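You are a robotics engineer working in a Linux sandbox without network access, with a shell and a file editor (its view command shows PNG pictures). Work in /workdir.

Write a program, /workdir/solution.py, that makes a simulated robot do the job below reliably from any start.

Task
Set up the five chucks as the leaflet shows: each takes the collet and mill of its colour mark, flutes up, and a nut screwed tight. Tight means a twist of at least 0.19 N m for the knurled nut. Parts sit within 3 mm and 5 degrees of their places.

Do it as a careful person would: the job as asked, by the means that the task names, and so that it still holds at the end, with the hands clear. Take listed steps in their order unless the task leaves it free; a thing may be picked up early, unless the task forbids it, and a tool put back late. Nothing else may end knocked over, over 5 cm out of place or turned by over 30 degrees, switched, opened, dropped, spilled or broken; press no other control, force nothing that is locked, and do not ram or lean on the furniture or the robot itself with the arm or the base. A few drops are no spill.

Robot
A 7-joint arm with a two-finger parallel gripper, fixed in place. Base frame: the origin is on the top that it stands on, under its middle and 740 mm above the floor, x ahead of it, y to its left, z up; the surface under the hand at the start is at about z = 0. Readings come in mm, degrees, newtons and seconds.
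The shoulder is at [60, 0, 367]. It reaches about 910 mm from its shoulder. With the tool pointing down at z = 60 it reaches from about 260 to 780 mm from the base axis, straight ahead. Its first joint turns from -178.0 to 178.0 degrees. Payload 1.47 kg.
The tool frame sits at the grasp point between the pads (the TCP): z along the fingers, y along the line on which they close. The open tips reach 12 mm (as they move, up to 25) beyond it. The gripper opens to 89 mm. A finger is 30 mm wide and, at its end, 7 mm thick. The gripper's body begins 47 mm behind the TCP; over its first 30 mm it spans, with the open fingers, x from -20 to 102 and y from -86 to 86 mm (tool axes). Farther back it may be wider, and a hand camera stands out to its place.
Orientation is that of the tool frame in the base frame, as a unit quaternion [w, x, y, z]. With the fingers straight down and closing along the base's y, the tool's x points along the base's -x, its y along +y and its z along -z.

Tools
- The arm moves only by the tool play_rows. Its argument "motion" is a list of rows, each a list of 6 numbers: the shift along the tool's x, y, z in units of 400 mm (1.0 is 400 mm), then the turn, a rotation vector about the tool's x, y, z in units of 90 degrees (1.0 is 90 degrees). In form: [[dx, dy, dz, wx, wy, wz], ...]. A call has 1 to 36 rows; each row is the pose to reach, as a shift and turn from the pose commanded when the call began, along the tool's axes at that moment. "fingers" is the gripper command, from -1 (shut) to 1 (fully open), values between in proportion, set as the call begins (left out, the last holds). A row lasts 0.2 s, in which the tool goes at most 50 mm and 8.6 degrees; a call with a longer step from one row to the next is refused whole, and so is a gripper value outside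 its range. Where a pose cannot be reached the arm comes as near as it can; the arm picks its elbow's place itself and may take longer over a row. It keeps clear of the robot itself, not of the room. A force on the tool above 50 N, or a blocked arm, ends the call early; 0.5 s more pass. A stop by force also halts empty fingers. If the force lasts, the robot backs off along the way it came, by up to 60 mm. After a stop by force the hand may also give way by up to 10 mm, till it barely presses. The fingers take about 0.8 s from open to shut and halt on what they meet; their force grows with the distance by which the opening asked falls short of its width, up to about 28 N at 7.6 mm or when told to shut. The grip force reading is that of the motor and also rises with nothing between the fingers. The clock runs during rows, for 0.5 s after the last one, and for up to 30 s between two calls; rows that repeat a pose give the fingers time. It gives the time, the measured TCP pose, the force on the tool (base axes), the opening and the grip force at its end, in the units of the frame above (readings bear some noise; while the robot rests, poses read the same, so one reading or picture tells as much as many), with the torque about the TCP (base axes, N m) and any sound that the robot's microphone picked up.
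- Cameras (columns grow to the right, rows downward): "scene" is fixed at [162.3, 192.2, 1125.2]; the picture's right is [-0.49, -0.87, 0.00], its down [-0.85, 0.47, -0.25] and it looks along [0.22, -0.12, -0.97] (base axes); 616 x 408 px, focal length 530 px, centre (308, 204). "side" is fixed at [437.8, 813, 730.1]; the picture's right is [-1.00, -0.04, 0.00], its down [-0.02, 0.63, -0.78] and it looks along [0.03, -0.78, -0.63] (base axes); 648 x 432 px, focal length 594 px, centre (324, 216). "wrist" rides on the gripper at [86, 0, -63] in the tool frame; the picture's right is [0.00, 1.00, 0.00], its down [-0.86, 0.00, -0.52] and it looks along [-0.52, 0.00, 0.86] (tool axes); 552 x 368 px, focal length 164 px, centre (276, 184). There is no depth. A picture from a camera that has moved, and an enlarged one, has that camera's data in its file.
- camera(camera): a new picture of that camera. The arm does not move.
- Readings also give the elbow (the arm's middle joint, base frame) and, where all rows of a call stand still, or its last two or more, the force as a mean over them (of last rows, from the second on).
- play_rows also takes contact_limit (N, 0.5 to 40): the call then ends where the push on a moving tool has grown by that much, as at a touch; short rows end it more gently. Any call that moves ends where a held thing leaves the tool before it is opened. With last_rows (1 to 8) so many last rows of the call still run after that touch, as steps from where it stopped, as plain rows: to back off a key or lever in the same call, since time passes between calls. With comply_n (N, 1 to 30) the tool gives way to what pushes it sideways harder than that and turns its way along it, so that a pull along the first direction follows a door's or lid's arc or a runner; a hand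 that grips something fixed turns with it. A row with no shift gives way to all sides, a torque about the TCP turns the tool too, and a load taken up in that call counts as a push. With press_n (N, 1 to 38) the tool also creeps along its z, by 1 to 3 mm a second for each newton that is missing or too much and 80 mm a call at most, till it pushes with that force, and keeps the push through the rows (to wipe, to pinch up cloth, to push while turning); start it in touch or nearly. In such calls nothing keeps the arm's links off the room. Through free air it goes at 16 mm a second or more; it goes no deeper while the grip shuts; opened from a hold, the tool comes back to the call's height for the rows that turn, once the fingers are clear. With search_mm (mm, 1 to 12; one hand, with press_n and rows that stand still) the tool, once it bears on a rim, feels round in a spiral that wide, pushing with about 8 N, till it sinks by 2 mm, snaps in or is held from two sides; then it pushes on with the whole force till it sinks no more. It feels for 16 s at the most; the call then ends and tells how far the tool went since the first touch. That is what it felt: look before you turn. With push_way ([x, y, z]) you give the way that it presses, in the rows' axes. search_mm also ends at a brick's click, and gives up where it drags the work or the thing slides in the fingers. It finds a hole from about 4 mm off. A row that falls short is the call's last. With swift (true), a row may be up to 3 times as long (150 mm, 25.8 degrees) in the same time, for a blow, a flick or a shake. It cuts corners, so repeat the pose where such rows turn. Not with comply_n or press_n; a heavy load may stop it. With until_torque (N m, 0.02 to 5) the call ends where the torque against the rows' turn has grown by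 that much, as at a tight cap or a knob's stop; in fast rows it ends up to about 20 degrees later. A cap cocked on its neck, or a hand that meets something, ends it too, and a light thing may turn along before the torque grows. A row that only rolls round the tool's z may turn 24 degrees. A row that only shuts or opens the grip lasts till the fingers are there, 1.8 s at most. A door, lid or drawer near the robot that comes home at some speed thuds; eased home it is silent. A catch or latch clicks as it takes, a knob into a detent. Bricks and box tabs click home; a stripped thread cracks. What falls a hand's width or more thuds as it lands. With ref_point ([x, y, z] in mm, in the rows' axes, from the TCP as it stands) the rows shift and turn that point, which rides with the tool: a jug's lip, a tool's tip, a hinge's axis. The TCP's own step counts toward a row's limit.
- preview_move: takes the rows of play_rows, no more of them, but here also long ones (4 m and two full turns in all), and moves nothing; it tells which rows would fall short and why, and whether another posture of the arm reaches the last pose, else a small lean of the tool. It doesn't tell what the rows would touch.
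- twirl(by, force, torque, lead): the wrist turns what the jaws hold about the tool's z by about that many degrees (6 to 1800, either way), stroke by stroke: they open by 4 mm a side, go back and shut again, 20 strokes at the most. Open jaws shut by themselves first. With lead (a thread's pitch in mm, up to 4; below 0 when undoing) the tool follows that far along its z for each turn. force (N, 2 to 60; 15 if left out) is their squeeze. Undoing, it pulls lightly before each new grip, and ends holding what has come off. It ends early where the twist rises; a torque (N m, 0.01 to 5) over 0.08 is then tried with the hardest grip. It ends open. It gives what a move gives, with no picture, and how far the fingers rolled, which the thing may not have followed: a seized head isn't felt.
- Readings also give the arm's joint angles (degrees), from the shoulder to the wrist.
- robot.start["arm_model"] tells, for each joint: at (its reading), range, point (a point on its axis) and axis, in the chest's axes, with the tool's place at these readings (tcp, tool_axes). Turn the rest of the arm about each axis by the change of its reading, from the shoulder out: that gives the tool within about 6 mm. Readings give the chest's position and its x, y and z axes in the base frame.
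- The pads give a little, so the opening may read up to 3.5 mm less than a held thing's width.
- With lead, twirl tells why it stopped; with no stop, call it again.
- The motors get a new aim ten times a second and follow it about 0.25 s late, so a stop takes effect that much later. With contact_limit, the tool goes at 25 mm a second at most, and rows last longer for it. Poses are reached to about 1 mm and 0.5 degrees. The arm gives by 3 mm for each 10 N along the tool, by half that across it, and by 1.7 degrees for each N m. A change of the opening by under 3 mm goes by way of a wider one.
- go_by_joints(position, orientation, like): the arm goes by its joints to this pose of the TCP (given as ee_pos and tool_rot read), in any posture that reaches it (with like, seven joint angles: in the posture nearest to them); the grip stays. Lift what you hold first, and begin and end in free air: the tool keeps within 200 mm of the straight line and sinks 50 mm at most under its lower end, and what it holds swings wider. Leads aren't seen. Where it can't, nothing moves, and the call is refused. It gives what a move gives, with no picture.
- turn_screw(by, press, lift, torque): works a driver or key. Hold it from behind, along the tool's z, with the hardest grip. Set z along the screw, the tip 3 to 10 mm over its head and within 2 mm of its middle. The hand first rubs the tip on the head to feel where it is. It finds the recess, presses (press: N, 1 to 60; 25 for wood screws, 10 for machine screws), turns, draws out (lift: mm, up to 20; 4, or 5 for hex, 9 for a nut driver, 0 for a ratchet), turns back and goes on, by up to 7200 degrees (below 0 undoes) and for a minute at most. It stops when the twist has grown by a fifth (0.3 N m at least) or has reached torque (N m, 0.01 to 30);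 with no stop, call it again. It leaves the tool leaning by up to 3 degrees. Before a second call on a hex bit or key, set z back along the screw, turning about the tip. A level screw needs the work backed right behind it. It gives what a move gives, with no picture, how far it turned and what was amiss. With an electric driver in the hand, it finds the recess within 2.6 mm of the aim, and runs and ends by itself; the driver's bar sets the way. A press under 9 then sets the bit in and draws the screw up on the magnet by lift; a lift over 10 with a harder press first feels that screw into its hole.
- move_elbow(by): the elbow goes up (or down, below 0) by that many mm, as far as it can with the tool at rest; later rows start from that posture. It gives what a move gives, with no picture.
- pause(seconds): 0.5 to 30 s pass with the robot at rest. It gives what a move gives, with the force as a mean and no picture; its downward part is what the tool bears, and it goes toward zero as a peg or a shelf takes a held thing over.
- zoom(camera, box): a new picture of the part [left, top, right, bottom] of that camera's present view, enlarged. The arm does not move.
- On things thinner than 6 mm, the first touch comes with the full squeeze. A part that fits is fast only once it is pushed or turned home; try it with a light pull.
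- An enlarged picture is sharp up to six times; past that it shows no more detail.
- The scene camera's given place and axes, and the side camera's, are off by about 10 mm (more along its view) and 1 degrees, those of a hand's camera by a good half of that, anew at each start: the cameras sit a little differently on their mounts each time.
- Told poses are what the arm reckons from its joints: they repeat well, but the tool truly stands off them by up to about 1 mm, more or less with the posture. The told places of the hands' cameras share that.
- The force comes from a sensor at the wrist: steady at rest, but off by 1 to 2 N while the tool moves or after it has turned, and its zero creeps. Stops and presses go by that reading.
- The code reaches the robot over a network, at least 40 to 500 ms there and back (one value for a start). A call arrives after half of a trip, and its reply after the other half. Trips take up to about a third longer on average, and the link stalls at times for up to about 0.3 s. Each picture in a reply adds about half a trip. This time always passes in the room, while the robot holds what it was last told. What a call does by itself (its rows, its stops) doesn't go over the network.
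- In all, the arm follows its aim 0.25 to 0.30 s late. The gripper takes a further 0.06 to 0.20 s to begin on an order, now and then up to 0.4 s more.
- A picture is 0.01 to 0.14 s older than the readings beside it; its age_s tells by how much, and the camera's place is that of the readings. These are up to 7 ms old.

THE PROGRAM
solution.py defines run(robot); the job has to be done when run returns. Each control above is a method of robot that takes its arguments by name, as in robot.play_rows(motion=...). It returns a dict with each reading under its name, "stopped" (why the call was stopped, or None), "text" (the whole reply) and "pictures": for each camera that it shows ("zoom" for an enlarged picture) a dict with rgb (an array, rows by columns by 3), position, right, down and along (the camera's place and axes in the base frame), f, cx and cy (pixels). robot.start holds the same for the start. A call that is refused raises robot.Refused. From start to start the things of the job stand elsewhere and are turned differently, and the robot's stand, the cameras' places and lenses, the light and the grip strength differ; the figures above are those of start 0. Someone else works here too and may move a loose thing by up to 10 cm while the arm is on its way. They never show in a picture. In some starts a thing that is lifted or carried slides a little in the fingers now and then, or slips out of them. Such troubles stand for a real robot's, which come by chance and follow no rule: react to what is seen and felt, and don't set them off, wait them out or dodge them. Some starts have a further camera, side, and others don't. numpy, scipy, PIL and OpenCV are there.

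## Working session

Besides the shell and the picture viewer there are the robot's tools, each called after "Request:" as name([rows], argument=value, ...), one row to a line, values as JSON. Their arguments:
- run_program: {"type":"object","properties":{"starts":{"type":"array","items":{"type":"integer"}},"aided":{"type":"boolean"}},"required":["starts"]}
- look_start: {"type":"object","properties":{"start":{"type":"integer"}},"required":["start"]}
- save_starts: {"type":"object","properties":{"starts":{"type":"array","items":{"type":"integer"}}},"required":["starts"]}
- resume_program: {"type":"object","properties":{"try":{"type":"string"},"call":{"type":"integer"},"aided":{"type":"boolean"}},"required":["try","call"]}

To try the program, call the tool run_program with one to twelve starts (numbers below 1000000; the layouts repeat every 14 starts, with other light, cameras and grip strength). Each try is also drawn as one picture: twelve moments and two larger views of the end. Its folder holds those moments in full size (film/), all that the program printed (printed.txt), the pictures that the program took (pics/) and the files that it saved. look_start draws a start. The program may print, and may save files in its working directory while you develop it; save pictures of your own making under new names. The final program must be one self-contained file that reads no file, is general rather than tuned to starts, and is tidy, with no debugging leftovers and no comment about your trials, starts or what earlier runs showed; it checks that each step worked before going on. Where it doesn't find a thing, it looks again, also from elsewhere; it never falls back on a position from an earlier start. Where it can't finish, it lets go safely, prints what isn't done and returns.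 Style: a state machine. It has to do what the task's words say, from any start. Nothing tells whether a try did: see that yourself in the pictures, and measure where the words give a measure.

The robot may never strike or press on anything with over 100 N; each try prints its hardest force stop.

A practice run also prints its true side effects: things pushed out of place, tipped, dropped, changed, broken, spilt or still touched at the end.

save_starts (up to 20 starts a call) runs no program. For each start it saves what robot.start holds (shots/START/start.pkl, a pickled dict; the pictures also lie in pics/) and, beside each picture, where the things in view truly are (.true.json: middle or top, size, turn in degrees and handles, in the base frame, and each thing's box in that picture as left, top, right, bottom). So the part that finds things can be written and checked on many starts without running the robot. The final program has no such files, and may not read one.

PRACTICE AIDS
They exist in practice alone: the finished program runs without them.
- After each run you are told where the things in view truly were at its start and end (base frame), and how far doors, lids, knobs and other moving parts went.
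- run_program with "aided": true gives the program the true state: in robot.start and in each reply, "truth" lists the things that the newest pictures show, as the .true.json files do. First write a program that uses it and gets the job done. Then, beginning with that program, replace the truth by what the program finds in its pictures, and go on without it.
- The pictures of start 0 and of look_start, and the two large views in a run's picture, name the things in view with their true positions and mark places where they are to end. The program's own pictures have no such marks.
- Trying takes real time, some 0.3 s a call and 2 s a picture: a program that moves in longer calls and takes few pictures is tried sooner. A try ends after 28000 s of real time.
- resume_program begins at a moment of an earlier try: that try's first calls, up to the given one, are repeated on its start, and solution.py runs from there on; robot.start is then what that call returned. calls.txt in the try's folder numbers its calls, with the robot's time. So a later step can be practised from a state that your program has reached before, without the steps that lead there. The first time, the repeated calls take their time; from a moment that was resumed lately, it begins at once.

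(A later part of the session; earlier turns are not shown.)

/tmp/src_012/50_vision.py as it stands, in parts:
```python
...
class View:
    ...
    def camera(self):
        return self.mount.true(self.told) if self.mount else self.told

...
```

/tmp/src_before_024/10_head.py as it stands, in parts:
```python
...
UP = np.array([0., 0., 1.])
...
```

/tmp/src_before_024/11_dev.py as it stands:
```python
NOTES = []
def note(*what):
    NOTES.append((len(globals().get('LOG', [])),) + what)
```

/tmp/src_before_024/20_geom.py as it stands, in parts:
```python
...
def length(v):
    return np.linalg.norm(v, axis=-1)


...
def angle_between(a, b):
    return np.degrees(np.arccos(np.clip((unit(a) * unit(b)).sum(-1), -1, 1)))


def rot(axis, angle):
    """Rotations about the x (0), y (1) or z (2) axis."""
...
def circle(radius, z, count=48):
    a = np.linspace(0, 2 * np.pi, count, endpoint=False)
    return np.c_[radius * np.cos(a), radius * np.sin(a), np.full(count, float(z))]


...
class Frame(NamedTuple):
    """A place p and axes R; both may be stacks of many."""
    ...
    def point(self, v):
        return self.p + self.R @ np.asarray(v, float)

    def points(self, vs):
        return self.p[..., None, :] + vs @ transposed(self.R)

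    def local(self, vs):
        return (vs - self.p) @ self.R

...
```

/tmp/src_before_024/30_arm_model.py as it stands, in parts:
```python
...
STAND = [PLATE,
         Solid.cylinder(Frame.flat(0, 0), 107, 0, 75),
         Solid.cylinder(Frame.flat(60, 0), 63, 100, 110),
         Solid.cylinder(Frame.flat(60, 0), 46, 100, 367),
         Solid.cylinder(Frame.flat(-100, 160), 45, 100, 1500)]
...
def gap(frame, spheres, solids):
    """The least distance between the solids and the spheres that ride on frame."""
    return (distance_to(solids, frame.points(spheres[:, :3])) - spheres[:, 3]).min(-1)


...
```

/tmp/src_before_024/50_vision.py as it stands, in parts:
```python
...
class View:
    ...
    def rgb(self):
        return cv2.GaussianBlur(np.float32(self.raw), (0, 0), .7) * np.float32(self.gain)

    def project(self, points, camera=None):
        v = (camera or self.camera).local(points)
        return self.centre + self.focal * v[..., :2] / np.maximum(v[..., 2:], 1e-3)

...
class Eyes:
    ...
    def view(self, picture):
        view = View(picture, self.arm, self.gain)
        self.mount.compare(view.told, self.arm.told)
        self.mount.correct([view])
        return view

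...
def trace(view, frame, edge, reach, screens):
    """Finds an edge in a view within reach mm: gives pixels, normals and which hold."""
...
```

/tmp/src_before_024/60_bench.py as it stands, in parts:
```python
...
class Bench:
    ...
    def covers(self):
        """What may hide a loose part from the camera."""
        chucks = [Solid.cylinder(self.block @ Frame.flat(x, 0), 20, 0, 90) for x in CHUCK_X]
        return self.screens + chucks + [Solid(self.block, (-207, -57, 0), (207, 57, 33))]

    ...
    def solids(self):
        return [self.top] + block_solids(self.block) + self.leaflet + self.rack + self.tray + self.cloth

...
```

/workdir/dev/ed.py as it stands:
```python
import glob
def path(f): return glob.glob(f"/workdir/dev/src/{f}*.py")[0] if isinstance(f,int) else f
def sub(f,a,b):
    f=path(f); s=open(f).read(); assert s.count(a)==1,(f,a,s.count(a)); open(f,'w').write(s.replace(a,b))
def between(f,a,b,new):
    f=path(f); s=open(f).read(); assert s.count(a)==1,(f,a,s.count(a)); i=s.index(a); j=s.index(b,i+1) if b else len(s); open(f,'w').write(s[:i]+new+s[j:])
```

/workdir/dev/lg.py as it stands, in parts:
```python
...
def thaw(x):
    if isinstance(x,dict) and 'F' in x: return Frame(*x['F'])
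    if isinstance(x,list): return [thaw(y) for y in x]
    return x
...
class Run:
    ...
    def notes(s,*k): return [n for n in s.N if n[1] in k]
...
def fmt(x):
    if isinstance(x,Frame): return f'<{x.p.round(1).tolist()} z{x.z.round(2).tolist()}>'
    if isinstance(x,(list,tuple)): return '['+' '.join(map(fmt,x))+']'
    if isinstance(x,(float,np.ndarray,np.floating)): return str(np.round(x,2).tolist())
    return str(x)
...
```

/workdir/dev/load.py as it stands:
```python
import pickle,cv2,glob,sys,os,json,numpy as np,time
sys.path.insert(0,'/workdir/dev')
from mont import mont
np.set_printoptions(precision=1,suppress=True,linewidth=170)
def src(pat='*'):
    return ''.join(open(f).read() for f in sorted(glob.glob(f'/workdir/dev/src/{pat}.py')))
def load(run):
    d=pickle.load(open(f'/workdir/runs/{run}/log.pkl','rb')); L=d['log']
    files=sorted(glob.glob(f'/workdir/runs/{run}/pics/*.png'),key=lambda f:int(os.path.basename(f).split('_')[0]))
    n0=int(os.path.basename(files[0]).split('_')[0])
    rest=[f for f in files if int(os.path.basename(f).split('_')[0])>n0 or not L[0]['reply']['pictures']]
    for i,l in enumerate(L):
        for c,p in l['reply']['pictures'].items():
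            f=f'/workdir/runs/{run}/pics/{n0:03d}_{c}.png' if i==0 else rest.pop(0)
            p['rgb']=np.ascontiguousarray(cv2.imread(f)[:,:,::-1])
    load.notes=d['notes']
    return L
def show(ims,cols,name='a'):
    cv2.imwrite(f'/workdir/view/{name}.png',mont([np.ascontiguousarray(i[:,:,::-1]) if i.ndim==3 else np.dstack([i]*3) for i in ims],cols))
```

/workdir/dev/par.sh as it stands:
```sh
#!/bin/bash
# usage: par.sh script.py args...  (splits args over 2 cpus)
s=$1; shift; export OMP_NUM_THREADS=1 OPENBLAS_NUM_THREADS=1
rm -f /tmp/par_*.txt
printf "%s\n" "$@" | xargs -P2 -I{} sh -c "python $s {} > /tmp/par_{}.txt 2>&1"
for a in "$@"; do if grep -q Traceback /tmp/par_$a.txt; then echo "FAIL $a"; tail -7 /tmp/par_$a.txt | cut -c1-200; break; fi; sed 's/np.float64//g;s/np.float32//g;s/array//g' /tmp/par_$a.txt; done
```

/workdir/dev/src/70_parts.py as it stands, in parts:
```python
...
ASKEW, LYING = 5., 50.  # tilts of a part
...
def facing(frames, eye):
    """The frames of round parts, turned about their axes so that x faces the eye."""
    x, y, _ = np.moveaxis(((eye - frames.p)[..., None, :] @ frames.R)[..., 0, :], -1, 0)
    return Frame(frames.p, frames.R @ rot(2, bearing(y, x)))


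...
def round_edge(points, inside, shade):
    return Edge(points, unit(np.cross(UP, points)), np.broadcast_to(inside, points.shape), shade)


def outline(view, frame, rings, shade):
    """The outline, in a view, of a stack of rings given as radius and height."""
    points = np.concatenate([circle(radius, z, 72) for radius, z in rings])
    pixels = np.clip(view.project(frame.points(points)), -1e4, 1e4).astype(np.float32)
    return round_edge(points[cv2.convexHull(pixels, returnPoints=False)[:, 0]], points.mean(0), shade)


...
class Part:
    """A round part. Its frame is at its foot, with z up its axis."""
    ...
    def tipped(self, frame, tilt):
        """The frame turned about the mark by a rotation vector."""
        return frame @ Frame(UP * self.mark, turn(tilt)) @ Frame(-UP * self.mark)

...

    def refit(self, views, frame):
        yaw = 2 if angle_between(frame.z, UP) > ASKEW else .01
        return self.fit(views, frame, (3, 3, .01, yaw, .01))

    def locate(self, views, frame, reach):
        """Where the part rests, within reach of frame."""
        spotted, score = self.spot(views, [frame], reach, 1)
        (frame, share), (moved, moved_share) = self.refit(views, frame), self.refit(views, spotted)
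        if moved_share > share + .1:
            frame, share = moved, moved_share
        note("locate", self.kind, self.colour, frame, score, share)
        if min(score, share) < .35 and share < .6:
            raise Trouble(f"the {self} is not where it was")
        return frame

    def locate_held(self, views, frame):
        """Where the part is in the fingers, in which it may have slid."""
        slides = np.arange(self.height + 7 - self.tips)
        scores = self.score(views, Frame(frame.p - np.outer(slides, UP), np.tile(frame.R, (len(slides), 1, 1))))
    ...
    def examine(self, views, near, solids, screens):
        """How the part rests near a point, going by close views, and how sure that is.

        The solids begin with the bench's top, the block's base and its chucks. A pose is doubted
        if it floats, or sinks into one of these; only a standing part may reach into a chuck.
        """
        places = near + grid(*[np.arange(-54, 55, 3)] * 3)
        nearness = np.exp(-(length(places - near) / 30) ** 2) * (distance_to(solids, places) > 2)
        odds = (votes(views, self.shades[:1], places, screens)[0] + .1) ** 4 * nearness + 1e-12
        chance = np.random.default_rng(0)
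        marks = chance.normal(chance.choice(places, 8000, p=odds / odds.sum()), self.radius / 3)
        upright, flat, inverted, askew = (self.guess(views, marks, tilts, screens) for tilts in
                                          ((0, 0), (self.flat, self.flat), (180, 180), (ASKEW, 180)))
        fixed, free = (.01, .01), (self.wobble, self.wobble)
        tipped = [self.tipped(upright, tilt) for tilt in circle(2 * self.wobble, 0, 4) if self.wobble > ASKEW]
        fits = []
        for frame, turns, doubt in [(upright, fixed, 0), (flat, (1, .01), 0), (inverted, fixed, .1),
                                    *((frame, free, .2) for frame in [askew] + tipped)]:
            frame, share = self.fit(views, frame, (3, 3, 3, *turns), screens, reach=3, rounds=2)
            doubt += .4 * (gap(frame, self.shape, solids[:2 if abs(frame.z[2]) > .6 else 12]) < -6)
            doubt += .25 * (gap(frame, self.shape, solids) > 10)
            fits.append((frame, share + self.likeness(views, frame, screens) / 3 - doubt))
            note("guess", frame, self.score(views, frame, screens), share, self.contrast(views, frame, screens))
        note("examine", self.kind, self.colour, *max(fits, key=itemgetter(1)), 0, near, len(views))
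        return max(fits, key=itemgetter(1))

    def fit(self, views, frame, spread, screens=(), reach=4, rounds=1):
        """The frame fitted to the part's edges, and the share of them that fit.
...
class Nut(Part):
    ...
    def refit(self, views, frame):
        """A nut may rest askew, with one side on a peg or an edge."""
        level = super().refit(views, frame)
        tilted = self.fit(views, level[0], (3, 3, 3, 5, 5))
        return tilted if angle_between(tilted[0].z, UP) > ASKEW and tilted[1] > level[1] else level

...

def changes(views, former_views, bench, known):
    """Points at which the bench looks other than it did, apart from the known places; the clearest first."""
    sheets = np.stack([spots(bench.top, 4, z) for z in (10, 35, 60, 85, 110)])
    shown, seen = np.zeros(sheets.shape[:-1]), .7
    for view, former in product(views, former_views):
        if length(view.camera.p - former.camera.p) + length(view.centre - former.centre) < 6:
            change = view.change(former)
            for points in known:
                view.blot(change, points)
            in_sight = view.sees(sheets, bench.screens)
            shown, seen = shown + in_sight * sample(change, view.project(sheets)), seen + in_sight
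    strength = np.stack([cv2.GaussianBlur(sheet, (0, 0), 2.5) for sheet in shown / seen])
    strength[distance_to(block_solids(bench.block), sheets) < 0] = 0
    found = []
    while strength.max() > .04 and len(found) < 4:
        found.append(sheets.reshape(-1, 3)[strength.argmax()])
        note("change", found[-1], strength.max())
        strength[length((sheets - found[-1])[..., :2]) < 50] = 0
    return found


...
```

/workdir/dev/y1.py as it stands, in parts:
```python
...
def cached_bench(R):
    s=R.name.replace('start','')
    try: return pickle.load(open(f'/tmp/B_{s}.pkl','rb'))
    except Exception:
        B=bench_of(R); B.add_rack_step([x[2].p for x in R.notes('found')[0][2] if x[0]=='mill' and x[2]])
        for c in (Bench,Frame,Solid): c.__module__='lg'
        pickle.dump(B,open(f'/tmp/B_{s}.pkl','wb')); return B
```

```bash
cd /workdir/dev; cat > /tmp/e2.py <<'EOF'
from ed import *
between(70,'''    def refit(self, views, frame):
        """A nut may rest askew''','''def changes(''','''    def refit(self, views, frame):
        """A nut may rest askew, with one side on a peg or an edge, or the other way up."""
        level = super().refit(views, frame)
        tilted = self.fit(views, level[0], (3, 3, 3, 5, 5))
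        best = tilted if angle_between(tilted[0].z, UP) > ASKEW and tilted[1] > level[1] else level
        flipped = self.fit(views, self.tipped(frame, [180, 0, 0]), (3, 3, 3, 5, 5))
        note("flip", best[1], flipped[1])
        return flipped if flipped[1] > best[1] + .15 else best

    def edges(self, view, frame):
        """From below, the hole in the nut's top shows only through its wide bore."""
        eye, hole = frame.local(view.camera.p), circle(13.2, 22, 32)
        if eye[2] < 0:
            hole = np.r_[hole[length(hole + (eye - hole) * 22 / (22 - eye[2])) < 20], circle(22.3, 0, 32)]
        return [outline(view, frame, ((27, 0), (27, 19), (24, 22)), "darker"), round_edge(hole, hole * UP, "any")]


''')
sub(70,'''        fits = []
        for frame, turns, doubt in''','''        if self.kind == "nut":
            tipped.append(self.tipped(askew, [180, 0, 0]))
        fits = []
        for frame, turns, doubt in''')
EOF
./py /tmp/e2.py
cat > /tmp/a3.py <<'EOF'
from y1 import *
R=Run('023_191'); B=cached_bench(R); p=Nut('red')
for n in R.notes('examine'):
    if n[0] in (547,623,576,719,732,797):
        idx=[k for k in range(n[0]) if 'pic' in R.L[k]][-3:]; del NOTES[:]
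        fr,su=p.examine([R.view(k) for k in idx],n[7],B.solids()+STAND,B.covers())
        print(n[0],fmt(fr.point(UP*11)),fmt(fr.z),round(su,2))
        for m in thaw(NOTES):
            if m[1]=='guess': print('    ',fmt(m[2].point(UP*11)),round(angle_between(m[2].z,UP)),fmt(m[3:]))
EOF
./py /tmp/a3.py
```

```text
547 [558.36, 76.18, 12.79] [-0.0, 0.0, 1.0] 0.8
     [558.36, 76.18, 12.79] 0 [0.94 0.4 0.2800000011920929]
     [558.31, 76.91, 11.63] 90 [0.56 0.18 -0.3700000047683716]
     [558.34, 76.23, 9.83] 180 [0.96 0.43 -0.019999999552965164]
     [558.39, 76.25, 13.21] 2 [0.93 0.45 0.2800000011920929]
     [558.34, 76.19, 9.95] 179 [0.96 0.49 0.03999999910593033]
576 [272.26, -227.28, 17.12] [-0.34, -0.33, 0.88] 0.46
     [256.95, -245.15, 51.77] 0 [0.32 0.14 -0.029999999329447746]
     [251.26, -251.17, 62.03] 90 [0.66 0.13 -0.25]
     [257.19, -245.41, 50.98] 180 [0.33 0.11 0.019999999552965164]
     [272.26, -227.28, 17.12] 29 [0.82 0.33 0.18000000715255737]
     [271.53, -228.68, 11.97] 165 [0.81 0.23 0.3100000023841858]
623 [272.37, -227.39, 14.75] [0.0, -0.0, 1.0] 0.58
     [272.37, -227.39, 14.75] 0 [0.94 0.22 0.14000000059604645]
     [273.81, -230.23, 16.33] 90 [0.52 0.18 -0.09000000357627869]
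     [272.2, -226.6, 12.74] 180 [0.92 0.2 -0.07999999821186066]
     [273.0, -225.56, 16.06] 11 [0.95 0.31 0.12999999523162842]
     [271.81, -225.59, 16.0] 164 [0.99 0.46 -0.1599999964237213]
719 [558.36, 75.96, 12.58] [-0.0, 0.0, 1.0] 0.84
     [558.36, 75.96, 12.58] 0 [0.95 0.43 0.2800000011920929]
     [556.8, 78.27, 10.99] 90 [0.51 0.17 -0.27000001072883606]
     [558.37, 76.0, 9.68] 180 [0.95 0.43 0.019999999552965164]
     [558.34, 76.04, 12.78] 2 [0.94 0.46 0.2800000011920929]
     [558.33, 76.04, 9.6] 179 [0.94 0.51 -0.0]
732 [272.53, -227.01, 14.67] [0.0, 0.0, 1.0] 0.55
     [272.53, -227.01, 14.67] 0 [0.96 0.23 0.009999999776482582]
     [272.75, -230.5, 15.6] 90 [0.48 0.18 -0.05000000074505806]
     [272.85, -225.05, 12.89] 180 [0.94 0.22 -0.15000000596046448]
     [272.08, -225.44, 15.0] 166 [0.96 0.37 -0.25999999046325684]
     [273.31, -225.32, 15.21] 10 [0.97 0.3 -0.029999999329447746]
797 [272.67, -227.25, 14.33] [0.0, -0.0, 1.0] 0.67
     [272.67, -227.25, 14.33] 0 [0.93 0.29 0.2199999988079071]
     [268.09, -227.69, 15.34] 90 [0.49 0.18 0.12999999523162842]
     [272.39, -226.7, 12.58] 180 [0.93 0.18 0.15000000596046448]
     [272.49, -225.26, 18.77] 17 [0.94 0.43 0.15000000596046448]
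     [271.83, -225.74, 15.91] 164 [0.94 0.46 -0.14000000059604645]
```

```bash
cd /workdir/dev; cat > /tmp/a2.py <<'EOF'
from y1 import *
R=Run('023_191'); B=cached_bench(R); p=Nut('red'); ims=[]
c=np.array((558.35,76.2,11)); F=Frame(c+UP*11,rot(0,180))
idx=[k for k in range(547) if 'pic' in R.L[k]][-3:]+[549]
for k in idx:
    v=R.view(k); im=v.rgb.clip(0,255).astype(np.uint8)
    u=v.project(c); s=v.focal/length(v.camera.p-c); h=int(33*s); a=(u-h).astype(int)
    im=im[a[1]:a[1]+2*h,a[0]:a[0]+2*h]; im=(255*(im/255.)**.5).astype(np.uint8); K=560/(2*h); print(s)
    im=cv2.resize(im,(560,560),interpolation=cv2.INTER_CUBIC)
    for (r,z),col in (((27,0),(255,0,0)),((22.3,0),(0,255,0)),((20,2),(0,255,255)),((13.2,22),(255,255,0)),((27,19),(255,0,255))):
        for q in (v.project(F.points(circle(r,z,36)))-a+.5)*K-.5: cv2.circle(im,tuple(np.int32(q.round())),1,col,-1)
    ims.append(im)
show(ims,2)
EOF
./py /tmp/a2.py
```

```text
3.275357707611747
2.8832252222288424
2.8222300838284906
3.6737710029798922
```

View /workdir/view/a.png

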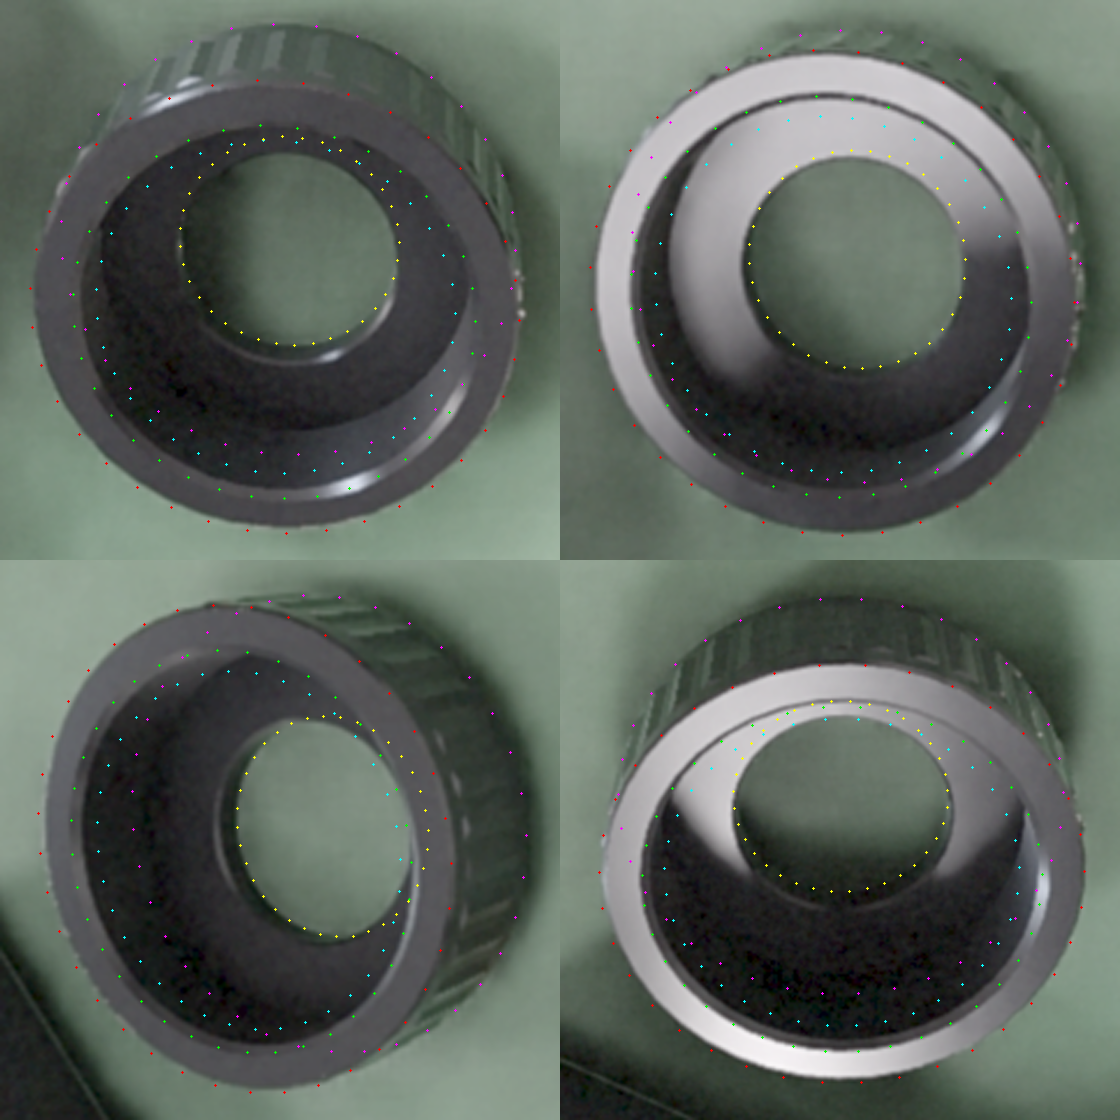

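```bash
cd /workdir/dev; cat > /tmp/e3.py <<'EOF'
from ed import *
between(70,'''        eye, hole = frame.local(view.camera.p), circle(13.2, 22, 32)''','''def changes(''','''        eye, bores = frame.local(view.camera.p), circle(13.2, 22, 32)
        if eye[2] < 0:
            lip = circle(13.2, 18, 32)
            bores = np.r_[lip[length(lip + (eye - lip) * 18 / (18 - eye[2])) < 21], circle(21.7, 0, 32)]
        return [outline(view, frame, ((26.2, 0), (27, 2), (27, 19), (24, 22)), "darker"),
                round_edge(bores, bores * UP, "any")]


''')
EOF
./py /tmp/e3.py; ./py /tmp/a3.py
```

```text
547 [558.38, 76.23, 12.73] [0.0, 0.0, 1.0] 0.84
     [558.38, 76.23, 12.73] 0 [0.94 0.44 0.2800000011920929]
     [557.42, 77.79, 11.94] 90 [0.51 0.17 -0.17000000178813934]
     [558.4, 76.15, 11.03] 180 [0.96 0.49 0.05000000074505806]
     [558.39, 76.3, 12.76] 1 [0.93 0.43 0.2800000011920929]
     [558.37, 76.17, 10.99] 178 [0.94 0.47 0.03999999910593033]
576 [272.63, -226.48, 10.72] [0.13, 0.09, -0.99] 0.43
     [256.97, -245.08, 51.81] 0 [0.32 0.18 -0.029999999329447746]
     [251.49, -251.31, 61.12] 90 [0.75 0.17 -0.1599999964237213]
     [259.37, -242.26, 45.42] 180 [0.45 0.12 0.019999999552965164]
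     [272.77, -227.57, 16.75] 25 [0.79 0.3 -0.07999999821186066]
     [272.63, -226.48, 10.72] 171 [0.87 0.26 0.23999999463558197]
623 [272.77, -227.47, 14.32] [0.0, -0.0, 1.0] 0.66
     [272.77, -227.47, 14.32] 0 [0.92 0.29 0.17000000178813934]
     [272.73, -229.7, 16.55] 90 [0.53 0.15 -0.07999999821186066]
     [271.17, -226.99, 13.97] 180 [0.96 0.23 0.2199999988079071]
     [272.99, -226.71, 15.83] 7 [0.97 0.26 -0.019999999552965164]
     [271.84, -225.56, 16.95] 165 [0.99 0.38 0.05999999865889549]
719 [558.33, 76.04, 12.46] [0.0, 0.0, 1.0] 0.8
     [558.33, 76.04, 12.46] 0 [0.95 0.39 0.2800000011920929]
     [557.41, 77.3, 11.32] 90 [0.54 0.18 -0.25999999046325684]
     [558.41, 75.98, 10.72] 180 [0.96 0.46 0.07000000029802322]
     [558.36, 76.09, 12.45] 1 [0.94 0.42 0.27000001072883606]
     [558.38, 76.02, 10.72] 178 [0.94 0.43 0.03999999910593033]
732 [272.76, -227.24, 14.46] [0.0, 0.0, 1.0] 0.6
     [272.76, -227.24, 14.46] 0 [0.97 0.28 0.009999999776482582]
     [272.71, -229.88, 16.7] 90 [0.45 0.17 -0.15000000596046448]
     [272.37, -226.98, 12.95] 180 [0.96 0.21 0.1899999976158142]
     [272.59, -225.27, 14.58] 169 [0.94 0.32 -0.18000000715255737]
     [273.47, -225.63, 14.93] 9 [0.93 0.26 0.2199999988079071]
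797 [272.89, -227.31, 14.04] [0.0, -0.0, 1.0] 0.64
     [272.89, -227.31, 14.04] 0 [0.92 0.28 0.15000000596046448]
     [268.56, -229.22, 14.25] 90 [0.47 0.21 0.009999999776482582]
     [272.26, -227.55, 13.16] 180 [0.91 0.25 0.25999999046325684]
     [272.39, -225.34, 18.67] 17 [0.94 0.43 0.1899999976158142]
     [271.92, -225.61, 16.56] 165 [0.96 0.38 -0.07999999821186066]
```

```bash
cd /workdir/dev; cat > /tmp/a4.py <<'EOF'
from y1 import *
R=Run('023_191'); B=cached_bench(R); p=Nut('red'); ims=[]
for n in R.notes('examine'):
    if n[0] in (547,623):
        idx=[k for k in range(n[0]) if 'pic' in R.L[k]][-3:]; del NOTES[:]; V=[R.view(k) for k in idx]
        fr,su=p.examine(V,n[7],B.solids()+STAND,B.covers())
        G=[m[2] for m in thaw(NOTES) if m[1]=='guess']; F=G[-1] if G[-1].z[2]<0 else G[-2]; c=F.point(UP*11)
        for v in V:
            im=v.rgb.clip(0,255).astype(np.uint8)
            u=v.project(c); s=v.focal/length(v.camera.p-c); h=int(35*s); a=(u-h).astype(int)
            im=im[a[1]:a[1]+2*h,a[0]:a[0]+2*h]; im=(255*(im/255.)**.7).astype(np.uint8); K=440/(2*h)
            im=cv2.resize(im,(440,440),interpolation=cv2.INTER_CUBIC)
            f=facing(F,v.camera.p)
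            for e in p.edges(v,f):
                px,nr,seen,found,sc=trace(v,f,e,1,())
                miss=((v.project(f.points(e.points))-px)*nr).sum(1)
                for q,fo,mi in zip((px-a+.5)*K-.5,found,miss): cv2.circle(im,tuple(np.int32(q.round())),2,(255,0,0) if not fo else (0,255,0) if abs(mi)<max(1,.35*sc) else (255,255,0),-1)
            ims.append(im)
show(ims,3)
EOF
./py /tmp/a4.py
```

```text
(no output)
```

View /workdir/view/a.png

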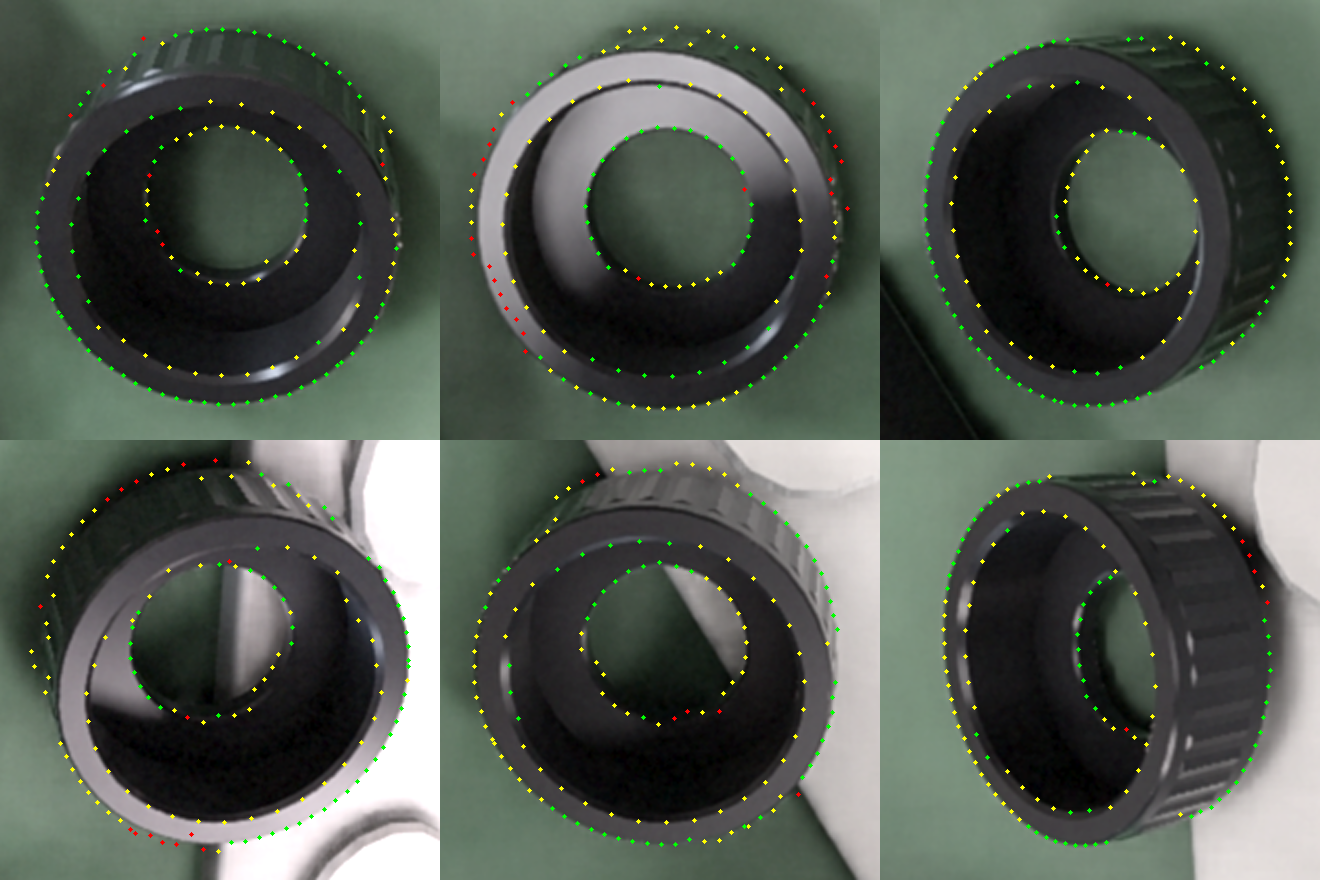

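```bash
cd /workdir/dev; cat > /tmp/a5.py <<'EOF'
from y1 import *
R=Run('023_191'); p=Nut('red')
S=[]
for i,F in ((547,Frame(np.array([558.4,76.15,22]),rot(0,180))),(719,Frame(np.array([558.4,76.15,22]),rot(0,180))),(623,None),(797,None)):
    V=[R.view(k) for k in [k for k in range(i) if 'pic' in R.L[k]][-3:]]
    if F is None:
        F=max((p.fit(V,Frame(np.array([271.9,-225.6,16.8]),rot(2,a)@rot(0,164))@Frame(-UP*11),(1,1,1,3,3),reach=2) for a in range(0,360,30)),key=itemgetter(1))[0]
    S+=[(V,F)]
P=dict(r0=26.2,z1=2,bore=21.7,lr=13.2,lz=18,R=27.)
def edges(self,view,frame):
    eye=frame.local(view.camera.p); lip=circle(P['lr'],P['lz'],32)
    b=np.r_[lip[length(lip+(eye-lip)*P['lz']/(P['lz']-eye[2]))<21],circle(P['bore'],0,32)]
    return [outline(view,frame,((P['r0'],0),(P['R'],P['z1']),(P['R'],19),(24,22)),'darker'),round_edge(b,b*UP,'any')]
Nut.edges=edges
def val(): return np.mean([p.fit([v],F,(1,1,1,1,1),reach=1.5)[1] for V,F in S for v in V])
for k,vs in (('bore',(21.1,21.4,21.7,22,22.3)),('lr',(12.7,13,13.2,13.5)),('lz',(17,18,19,20,21)),('r0',(25.8,26.2,26.6,27)),('R',(26.6,27,27.3)),('z1',(1,2,3,4))):
    out=[]
    for x in vs: P[k]=x; out.append(val())
    P[k]=vs[np.argmax(out)]; print(k,vs,np.round(out,2))
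EOF
./py /tmp/a5.py
```

```text
bore (21.1, 21.4, 21.7, 22, 22.3) [0.5 0.5 0.6 0.6 0.6]
lr (12.7, 13, 13.2, 13.5) [0.6 0.6 0.6 0.6]
lz (17, 18, 19, 20, 21) [0.6 0.6 0.5 0.5 0.5]
r0 (25.8, 26.2, 26.6, 27) [0.6 0.6 0.6 0.6]
R (26.6, 27, 27.3) [0.6 0.6 0.6]
z1 (1, 2, 3, 4) [0.6 0.6 0.6 0.6]
```

```bash
cd /workdir/dev; sed -i 's/np.round(out,2))/np.round(out,3).tolist())/' /tmp/a5.py; ./py /tmp/a5.py
```

```text
bore (21.1, 21.4, 21.7, 22, 22.3) [0.537, 0.538, 0.549, 0.558, 0.58]
lr (12.7, 13, 13.2, 13.5) [0.55, 0.573, 0.58, 0.561]
lz (17, 18, 19, 20, 21) [0.611, 0.58, 0.533, 0.527, 0.541]
r0 (25.8, 26.2, 26.6, 27) [0.587, 0.611, 0.596, 0.557]
R (26.6, 27, 27.3) [0.593, 0.611, 0.58]
z1 (1, 2, 3, 4) [0.597, 0.611, 0.592, 0.582]
```

```bash
cd /workdir/dev; sed -i "s/^for k,vs in .*/P.update(bore=22.3,lz=17)\nfor k,vs in (('bore',(22.1,22.3,22.5,22.8)),('lz',(16,16.5,17,17.5))):/" /tmp/a5.py; ./py /tmp/a5.py
cat > /tmp/e4.py <<'EOF'
from ed import *
sub(70,'''            lip = circle(13.2, 18, 32)
            bores = np.r_[lip[length(lip + (eye - lip) * 18 / (18 - eye[2])) < 21], circle(21.7, 0, 32)]''','''            lip = circle(13.2, 17, 32)
            bores = np.r_[lip[length(lip + (eye - lip) * 17 / (17 - eye[2])) < 21], circle(22.3, 0, 32)]''')
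EOF
./py /tmp/e4.py; ./py /tmp/a3.py
```

```text
bore (22.1, 22.3, 22.5, 22.8) [0.579, 0.611, 0.617, 0.61]
lz (16, 16.5, 17, 17.5) [0.584, 0.601, 0.617, 0.608]
547 [558.38, 76.23, 12.73] [0.0, 0.0, 1.0] 0.84
     [558.38, 76.23, 12.73] 0 [0.94 0.44 0.2800000011920929]
     [558.24, 76.78, 11.83] 90 [0.57 0.19 -0.30000001192092896]
     [558.49, 76.12, 11.21] 180 [0.96 0.54 0.05999999865889549]
     [558.39, 76.3, 12.76] 1 [0.93 0.43 0.2800000011920929]
     [558.48, 76.11, 11.13] 179 [0.95 0.52 0.05999999865889549]
576 [272.77, -227.57, 16.75] [-0.31, -0.29, 0.9] 0.34
     [256.97, -245.08, 51.81] 0 [0.32 0.18 -0.029999999329447746]
     [251.51, -251.24, 60.87] 90 [0.76 0.18 -0.14000000059604645]
     [257.72, -244.48, 49.79] 180 [0.33 0.14 0.009999999776482582]
     [272.77, -227.57, 16.75] 25 [0.79 0.3 -0.07999999821186066]
     [273.26, -228.62, 13.83] 144 [0.87 0.25 0.3499999940395355]
623 [272.77, -227.47, 14.32] [0.0, -0.0, 1.0] 0.66
     [272.77, -227.47, 14.32] 0 [0.92 0.29 0.17000000178813934]
     [273.12, -230.25, 16.9] 90 [0.5 0.15 -0.05000000074505806]
     [271.19, -226.92, 13.68] 180 [0.95 0.22 0.27000001072883606]
     [272.99, -226.71, 15.83] 7 [0.97 0.26 -0.019999999552965164]
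     [271.85, -225.49, 16.71] 165 [0.98 0.44 -0.019999999552965164]
719 [558.33, 76.04, 12.46] [0.0, 0.0, 1.0] 0.8
     [558.33, 76.04, 12.46] 0 [0.95 0.39 0.2800000011920929]
     [557.92, 76.78, 11.32] 90 [0.56 0.2 -0.3400000035762787]
     [558.48, 76.0, 10.9] 180 [0.96 0.47 0.07000000029802322]
     [558.36, 76.09, 12.45] 1 [0.94 0.42 0.27000001072883606]
     [558.48, 75.97, 10.83] 179 [0.95 0.48 0.05000000074505806]
732 [272.76, -227.24, 14.46] [0.0, 0.0, 1.0] 0.6
     [272.76, -227.24, 14.46] 0 [0.97 0.28 0.009999999776482582]
     [271.92, -230.09, 15.65] 90 [0.49 0.2 -0.07000000029802322]
     [271.91, -226.83, 12.68] 180 [0.96 0.2 0.10999999940395355]
     [272.03, -225.53, 16.54] 165 [0.95 0.5 -0.09000000357627869]
     [273.47, -225.63, 14.93] 9 [0.93 0.26 0.2199999988079071]
797 [272.89, -227.31, 14.04] [0.0, -0.0, 1.0] 0.64
     [272.89, -227.31, 14.04] 0 [0.92 0.28 0.15000000596046448]
     [268.75, -229.13, 14.43] 90 [0.47 0.2 0.05000000074505806]
     [272.09, -227.44, 12.94] 180 [0.91 0.23 0.25999999046325684]
     [272.39, -225.34, 18.67] 17 [0.94 0.43 0.1899999976158142]
     [271.84, -225.54, 16.48] 165 [0.93 0.43 -0.05000000074505806]
```

```bash
cd /workdir/dev; ls /workdir/runs | wc -l; for d in /workdir/runs/*; do [ -f $d/log.pkl ] && [ -d $d/pics ] && echo -n "$(basename $d | sed s/_start/_/) "; done; echo
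cat > n1.py <<'EOF'
# collects nut close looks and locate views -> /tmp/nut_<run>.pkl (indices only)
from y1 import *
s=sys.argv[1]; R=Run(s); out=[]; seen=[]
for n in R.notes('examine','locate'):
    if n[2]!='nut' or n[1]=='examine' and len(n)<9: continue
    idx=[k for k in range(n[0]) if 'pic' in R.L[k]][-(n[8] if n[1]=='examine' else 1):]
    c=n[4].point(UP*11)
    T=[t for k in idx for t in R.L[k]['reply'].get('truth',[]) if 'nut' in t['name'] and length(c-t['centre'])<20]
    if T and sum(o==(n[1],T[0]['centre']) for o in seen)<(1 if T[0]['tilt']<5 else 3):
        seen.append((n[1],T[0]['centre'])); out.append(dict(s=s,how=n[1],i=n[0],idx=idx,fr=(n[4].p,n[4].R),t=T[0],near=n[7] if n[1]=='examine' else None))
pickle.dump(out,open(f'/tmp/nut_{s}.pkl','wb'))
print(s,[(d['how'][0],d['t']['tilt']) for d in out if d['how']=='examine' or d['t']['tilt']>4],sum(d['how']=='locate' for d in out))
EOF
./par.sh n1.py $(for d in /workdir/runs/0{13,14,15,16,17,18,19,20,21,22,23}*; do [ -f $d/log.pkl ] && [ -d $d/pics ] && echo -n "$(basename $d | sed s/_start/_/) "; done) | grep -v '\[\]' | cut -c1-200
```

```text
93
003_0 005_2 006_7 008_0 008_1 008_10 008_12 008_13 008_2 008_3 008_4 008_5 008_6 008_8 008_9 009_2 009_7 010_13 010_2 010_3 010_4 010_7 010_8 011_101 011_102 011_106 011_111 012_112 012_113 012_114 012_117 012_118 012_119 013_121 013_122 013_123 013_124 014_126 014_128 014_131 014_135 014_137 017_140 017_141 017_142 017_143 017_144 017_145 017_146 018_147 018_148 018_149 018_150 018_151 018_152 018_153 019_147 020_154 020_156 020_157 020_162 020_164 020_166 021_170 021_171 021_172 022_171 022_172 022_173 022_174 022_175 022_176 022_177 022_178 023_179 023_180 023_181 023_182 023_183 023_185 023_187 023_191 
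014_128 [('l', 11), ('l', 11), ('e', 0), ('e', 0)] 9
014_131 [('e', 0), ('e', 0)] 6
014_135 [('e', 0), ('e', 0), ('e', 6), ('e', 6), ('e', 0), ('e', 6), ('e', 6), ('e', 6), ('e', 0), ('e', 0)] 10
014_137 [('e', 0)] 6
017_140 [('e', 0)] 7
017_141 [('e', 0), ('l', 11), ('l', 11), ('e', 7), ('l', 7)] 10
017_142 [('l', 11), ('l', 11)] 7
017_143 [('e', 0)] 7
017_144 [('l', 12), ('l', 12)] 9
017_145 [('e', 0)] 7
017_146 [('l', 14), ('l', 14)] 7
018_147 [('l', 16), ('l', 16)] 7
018_148 [('l', 12), ('l', 12), ('l', 11), ('l', 11), ('l', 11), ('l', 11)] 11
018_153 [('l', 14), ('l', 14)] 6
020_154 [('e', 0), ('e', 16), ('l', 16), ('e', 90), ('e', 90), ('e', 90), ('e', 0), ('l', 90), ('l', 90), ('e', 90), ('e', 90), ('l', 90), ('e', 90), ('l', 90)] 12
020_156 [('l', 11), ('l', 11), ('e', 9), ('e', 0), ('l', 9)] 9
020_157 [('e', 0)] 7
020_162 [('e', 0), ('l', 12), ('l', 12), ('e', 7), ('l', 11), ('l', 11), ('e', 0), ('l', 11), ('l', 11), ('e', 0), ('l', 7)] 12
020_164 [('e', 6), ('l', 6)] 6
021_170 [('e', 0), ('e', 0), ('l', 11), ('l', 11), ('e', 0), ('e', 0)] 7
021_172 [('l', 12), ('l', 12), ('e', 0), ('e', 0), ('e', 7), ('l', 7), ('e', 7), ('l', 7), ('l', 6), ('l', 6), ('e', 6), ('l', 6), ('e', 0)] 14
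022_172 [('l', 12), ('l', 12)] 10
022_174 [('l', 14), ('l', 14)] 7
022_175 [('l', 16), ('l', 16)] 8
022_176 [('l', 12), ('l', 12), ('l', 11), ('l', 11), ('l', 11), ('l', 11)] 11
023_179 [('e', 0), ('e', 7), ('l', 7)] 7
023_180 [('e', 25), ('e', 0), ('e', 0)] 6
023_181 [('l', 14), ('l', 14), ('e', 0), ('e', 6), ('l', 6)] 10
023_182 [('e', 0)] 5
023_183 [('e', 11), ('e', 24), ('e', 24), ('l', 24), ('e', 11), ('e', 11), ('l', 11), ('e', 0), ('l', 18), ('l', 18), ('l', 18)] 12
023_191 [('e', 180), ('l', 180), ('e', 164), ('e', 164), ('e', 164), ('l', 164), ('l', 180), ('e', 180), ('l', 180), ('l', 164), ('l', 164), ('e', 180)] 12
```

```bash
cd /workdir/dev; cat > n2.py <<'EOF'
from y1 import *
class Bore(Nut):
    def edges(s,v,f): return super().edges(v,f)[1:]
def bore(V,f): return np.mean([Bore('red').fit([v],f,(.5,.5,.5,1,1),reach=2)[1] for v in V])
s=sys.argv[1]; R=Run(s); D=pickle.load(open(f'/tmp/nut_{s}.pkl','rb')); p=Nut('red'); out=[]
E=[d for d in D if d['how']=='examine']
if E: B=cached_bench(R)
for d in E:
    V=[R.view(k) for k in d['idx']]; del NOTES[:]; t=d['t']; sol=B.solids()+STAND
    p.examine(V,d['near'],sol,B.covers()); G=[m[2:] for m in thaw(NOTES) if m[1]=='guess']
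    d['G']=[dict(e=length(f.point(UP*11)-t['centre']),tilt=angle_between(f.z,UP),score=sc,share=sh,con=co,bore=bore(V,f),
        dbt=.4*(gap(f,p.shape,sol[:2 if abs(f.z[2])>.6 else 12])<-6)+.25*(gap(f,p.shape,sol)>10)) for f,sc,sh,co in G]; out.append(d)
for d in [d for d in D if d['how']=='locate']:
    V=[R.view(k) for k in d['idx']]; t=d['t']
    if 40<t['tilt']<140: continue
    f=Frame(*d['fr']) if t['tilt']<40 else Frame(np.array(t['centre'])-UP*11)
    up=max(Part.refit(p,V,f),p.fit(V,f,(3,3,3,5,5)),key=itemgetter(1)); dn=p.fit(V,p.tipped(f,[180,0,0]),(3,3,3,5,5))
    d['L']=(up[1],dn[1],bore(V,up[0]),bore(V,dn[0])); out.append(d)
pickle.dump(out,open(f'/tmp/nu2_{s}.pkl','wb'))
EOF
time ./par.sh n2.py 023_191 023_183 023_180 023_181 021_172 020_154 020_162 014_135 017_141 020_156 021_170 022_176 2>&1 | tail
cat > n3.py <<'EOF'
from lg import *
D=sum((pickle.load(open(f,'rb')) for f in sorted(glob.glob('/tmp/nu2_*.pkl'))),[])
for d in D:
    if 'G' in d: print(d['s'],d['i'],d['t']['tilt'],' | '.join(('*' if g['e']<4 and abs(g['tilt']-d['t']['tilt'])<7 else ' ')+'%3d %.2f b%.2f'%(g['tilt'],g['share']+(g['score']+g['con'])/3-g['dbt']-k,g['bore']) for g,k in zip(d['G'],(0,0,.1,.2,.2))))
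L=np.array([d['L'] for d in D if 'L' in d and d['t']['tilt']<40]); print(len(L),np.percentile(L,(0,5,50,95,100),axis=0).round(2).tolist(),np.sort(L[:,1]-L[:,0])[-5:].round(2).tolist(),np.sort(L[:,3]-L[:,2])[-5:].round(2).tolist())
print([(d['t']['tilt'],np.round(d['L'],2).tolist()) for d in D if 'L' in d and d['t']['tilt']>40])
EOF
./py n3.py
```

```text
014_135 590 0 *  0 1.27 b0.92 |   90 -0.07 b0.11 |  179 0.74 b0.20 | *  0 1.06 b0.92 |  178 0.61 b0.19
014_135 607 0 *  0 1.13 b0.95 |   90 0.13 b0.28 |  179 0.58 b0.23 |  175 0.55 b0.22 | *  0 0.96 b0.98
014_135 672 6 *  0 0.77 b0.68 |   90 0.46 b0.35 |  179 0.57 b0.22 |  173 0.52 b0.28 | *  5 0.85 b0.82
014_135 750 6 *  0 0.86 b0.73 |   90 0.30 b0.19 |  179 0.63 b0.22 | *  5 0.95 b0.78 |  173 0.54 b0.23
014_135 884 0 *  0 1.07 b0.89 |   90 -0.02 b0.18 |  179 0.73 b0.26 |   54 -0.00 b0.23 |  127 -0.04 b0.20
014_135 972 6 *  0 0.67 b0.69 |   89 0.18 b0.27 |  179 0.44 b0.19 |  172 0.39 b0.24 | *  5 0.69 b0.82
014_135 978 6 *  0 0.67 b0.70 |   90 0.16 b0.55 |  179 0.46 b0.20 |  173 0.38 b0.24 | *  5 0.72 b0.80
014_135 1158 6 *  0 0.69 b0.69 |   89 -0.13 b0.20 |  179 0.44 b0.26 |  173 0.37 b0.25 | *  5 0.72 b0.83
014_135 1292 0 *  0 0.93 b0.78 |   90 -0.19 b0.19 |  179 0.57 b0.22 |  178 0.43 b0.25 |    0 0.83 b0.85
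014_135 1341 0 *  0 1.01 b0.86 |   90 0.27 b0.26 |  179 0.57 b0.21 |   40 0.28 b0.21 |  133 0.25 b0.26
017_141 278 0 *  0 1.09 b0.89 |   90 -0.01 b0.19 |  179 0.67 b0.23 | *  1 0.92 b0.89 |  175 0.50 b0.28
017_141 514 7 *  0 0.75 b0.64 |   90 0.33 b0.24 |  179 0.46 b0.15 | *  7 0.84 b0.71 |  169 0.49 b0.18
020_154 636 0 *  0 1.04 b0.94 |   89 -0.09 b0.17 |  179 0.61 b0.24 | *  0 0.85 b0.94 |  161 0.36 b0.18
020_154 709 16    0 0.62 b0.44 |   90 0.03 b0.20 |  179 0.40 b0.26 |  164 0.60 b0.23 | * 15 0.92 b0.81
020_154 743 90    0 0.18 b0.16 | * 89 1.00 b0.72 |  179 -0.19 b0.13 |  146 0.21 b0.28 |   32 0.26 b0.25
020_154 789 90    0 0.01 b0.21 | * 89 0.64 b0.42 |  179 0.30 b0.22 | * 90 0.46 b0.42 | * 90 0.73 b0.77
020_154 795 90    0 0.12 b0.12 |   90 0.32 b0.20 |  179 0.09 b0.15 |  151 0.07 b0.22 |   24 0.18 b0.23
020_154 942 0 *  0 1.23 b0.88 |   89 0.08 b0.20 |  179 0.67 b0.29 |  177 0.63 b0.25 | *  0 1.01 b0.90
020_154 1149 90    0 0.06 b0.17 | * 89 0.76 b0.62 |  179 0.02 b0.19 | * 87 0.58 b0.61 | * 90 0.71 b0.79
020_154 1198 90    0 0.03 b0.18 | * 89 0.89 b0.73 |  179 -0.04 b0.19 |  162 -0.09 b0.17 |   13 -0.17 b0.12
020_154 1228 90    0 -0.02 b0.12 | * 90 0.88 b0.84 |  179 -0.01 b0.14 | * 88 0.53 b0.78 | * 90 0.76 b0.81
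020_156 459 9    0 0.69 b0.61 |   89 -0.16 b0.22 |  179 0.48 b0.28 | *  9 0.85 b0.89 |  171 0.54 b0.30
020_156 530 0 *  0 1.10 b0.90 |   89 0.02 b0.25 |  179 0.65 b0.26 | *  0 0.89 b0.90 |  176 0.55 b0.28
020_162 551 0 *  0 1.25 b0.84 |   89 0.05 b0.22 |  179 0.79 b0.25 | *  0 1.07 b0.83 |  177 0.67 b0.25
020_162 626 7 *  0 0.90 b0.78 |   89 0.48 b0.20 |  179 0.57 b0.27 | *  6 1.00 b0.82 |  173 0.62 b0.23
020_162 654 0 *  0 1.17 b0.85 |   89 0.06 b0.24 |  179 0.74 b0.27 | *  3 0.75 b0.81 |  174 0.43 b0.18
020_162 678 0 *  0 1.20 b0.74 |   90 0.01 b0.20 |  179 0.74 b0.23 | *  0 1.00 b0.77 |  177 0.61 b0.23
021_170 145 0 *  0 1.02 b0.79 |   89 -0.17 b0.18 |  179 0.64 b0.30 | *  0 0.84 b0.80 |  177 0.53 b0.29
021_170 151 0 *  0 0.86 b0.77 |   89 -0.15 b0.16 |  179 0.54 b0.23 |   14 0.37 b0.48 |  165 0.19 b0.17
021_170 960 0 *  0 1.06 b0.91 |   89 -0.01 b0.23 |  179 0.62 b0.16 | *  1 0.80 b0.82 |  178 0.52 b0.18
021_170 1164 0 *  0 1.10 b0.78 |   89 -0.01 b0.25 |  179 0.65 b0.28 |   32 0.45 b0.19 |  148 0.02 b0.26
021_172 756 0 *  0 1.12 b0.88 |   89 0.03 b0.24 |  179 0.71 b0.18 |  177 0.57 b0.23 | *  0 0.91 b0.91
021_172 773 0 *  0 1.08 b0.79 |   89 -0.03 b0.17 |  179 0.71 b0.25 | *  0 0.86 b0.79 |  177 0.57 b0.32
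021_172 880 7 *  0 0.81 b0.53 |   90 0.28 b0.23 |  179 0.50 b0.30 | *  7 0.90 b0.79 |  170 0.61 b0.29
021_172 901 7 *  0 0.87 b0.78 |   90 -0.10 b0.29 |  179 0.56 b0.28 | *  6 0.94 b0.78 |  170 0.61 b0.33
021_172 1001 6 *  0 0.89 b0.67 |   90 -0.12 b0.23 |  179 0.63 b0.21 | *  6 0.90 b0.82 |  172 0.46 b0.24
021_172 1026 0 *  0 1.09 b0.81 |   89 -0.01 b0.17 |  179 0.69 b0.21 | *  0 0.89 b0.79 |  177 0.57 b0.22
023_180 856 25    0 0.34 b0.21 |   90 0.25 b0.09 |  179 0.25 b0.25 |   41 -0.14 b0.21 |  142 -0.09 b0.17
023_180 952 0 *  0 1.19 b0.71 |   89 -0.01 b0.24 |  179 0.76 b0.24 | *  0 0.99 b0.71 |  177 0.61 b0.24
023_180 1033 0 *  0 0.77 b0.92 |   89 0.28 b0.20 |  179 0.48 b0.21 | *  1 0.67 b0.92 |  177 0.44 b0.24
023_181 570 0 *  0 1.12 b0.83 |   89 -0.13 b0.17 |  179 0.71 b0.27 | *  0 0.93 b0.84 |  176 0.64 b0.27
023_181 710 6 *  0 0.82 b0.70 |   89 0.20 b0.19 |  179 0.57 b0.20 | *  5 0.86 b0.79 |  175 0.55 b0.22
023_183 403 11    0 0.54 b0.51 |   90 -0.14 b0.26 |  179 0.41 b0.24 |   22 0.31 b0.25 |  153 0.32 b0.19
023_183 451 24    0 0.35 b0.25 |   89 -0.15 b0.34 |  179 0.24 b0.19 | * 23 0.85 b0.79 |  163 0.24 b0.20
023_183 522 24    0 0.49 b0.28 |   89 -0.20 b0.29 |  179 0.47 b0.29 | * 21 0.43 b0.25 |  158 0.41 b0.21
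023_183 604 11    0 0.53 b0.55 |   89 -0.17 b0.19 |  179 0.41 b0.23 | * 10 0.59 b0.77 |  170 0.31 b0.26
023_183 651 11    0 0.56 b0.60 |   90 -0.14 b0.20 |  179 0.33 b0.24 | * 10 0.59 b0.79 |  170 0.25 b0.25
023_183 750 0 *  0 1.11 b0.84 |   89 0.39 b0.22 |  179 0.65 b0.22 | *  0 0.92 b0.81 |  177 0.53 b0.25
023_191 547 180    0 0.84 b0.11 |   89 -0.12 b0.22 | *179 0.78 b0.56 |    0 0.64 b0.07 | *178 0.65 b0.59
023_191 576 164    0 0.02 b0.14 |   90 0.14 b0.14 |  179 -0.10 b0.20 |   25 0.34 b0.31 |  143 0.06 b0.24
023_191 623 164    0 0.66 b0.28 |   90 -0.10 b0.22 |  179 0.52 b0.33 |    7 0.38 b0.21 | *164 0.56 b0.64
023_191 630 164    0 0.66 b0.25 |   90 -0.04 b0.30 |  179 0.42 b0.37 |    7 0.51 b0.32 | *165 0.62 b0.62
023_191 719 180    0 0.80 b0.08 |   90 -0.12 b0.19 | *179 0.72 b0.61 |    0 0.62 b0.11 | *179 0.61 b0.62
023_191 1104 180    0 0.75 b0.08 |   90 -0.16 b0.22 | *179 0.74 b0.60 |    7 0.46 b0.27 | *178 0.58 b0.57
115 [[0.45, 0.19, 0.53, 0.06], [0.57, 0.31, 0.69, 0.12], [0.8, 0.49, 0.84, 0.2], [0.91, 0.62, 1.0, 0.4], [0.98, 0.67, 1.0, 0.49]] [-0.17, -0.17, -0.16, -0.14, -0.11] [-0.39, -0.38, -0.35, -0.34, -0.28]
[(180, [0.34, 0.35, 0.47, 0.5]), (164, [0.42, 0.74, 0.19, 0.81]), (180, [0.31, 0.37, 0.12, 0.53]), (180, [0.33, 0.34, 0.09, 0.34]), (164, [0.38, 0.72, 0.19, 0.69]), (164, [0.62, 0.37, 0.12, 0.53])]
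real	3m29.327s
user	6m23.711s
sys	0m13.040s
```

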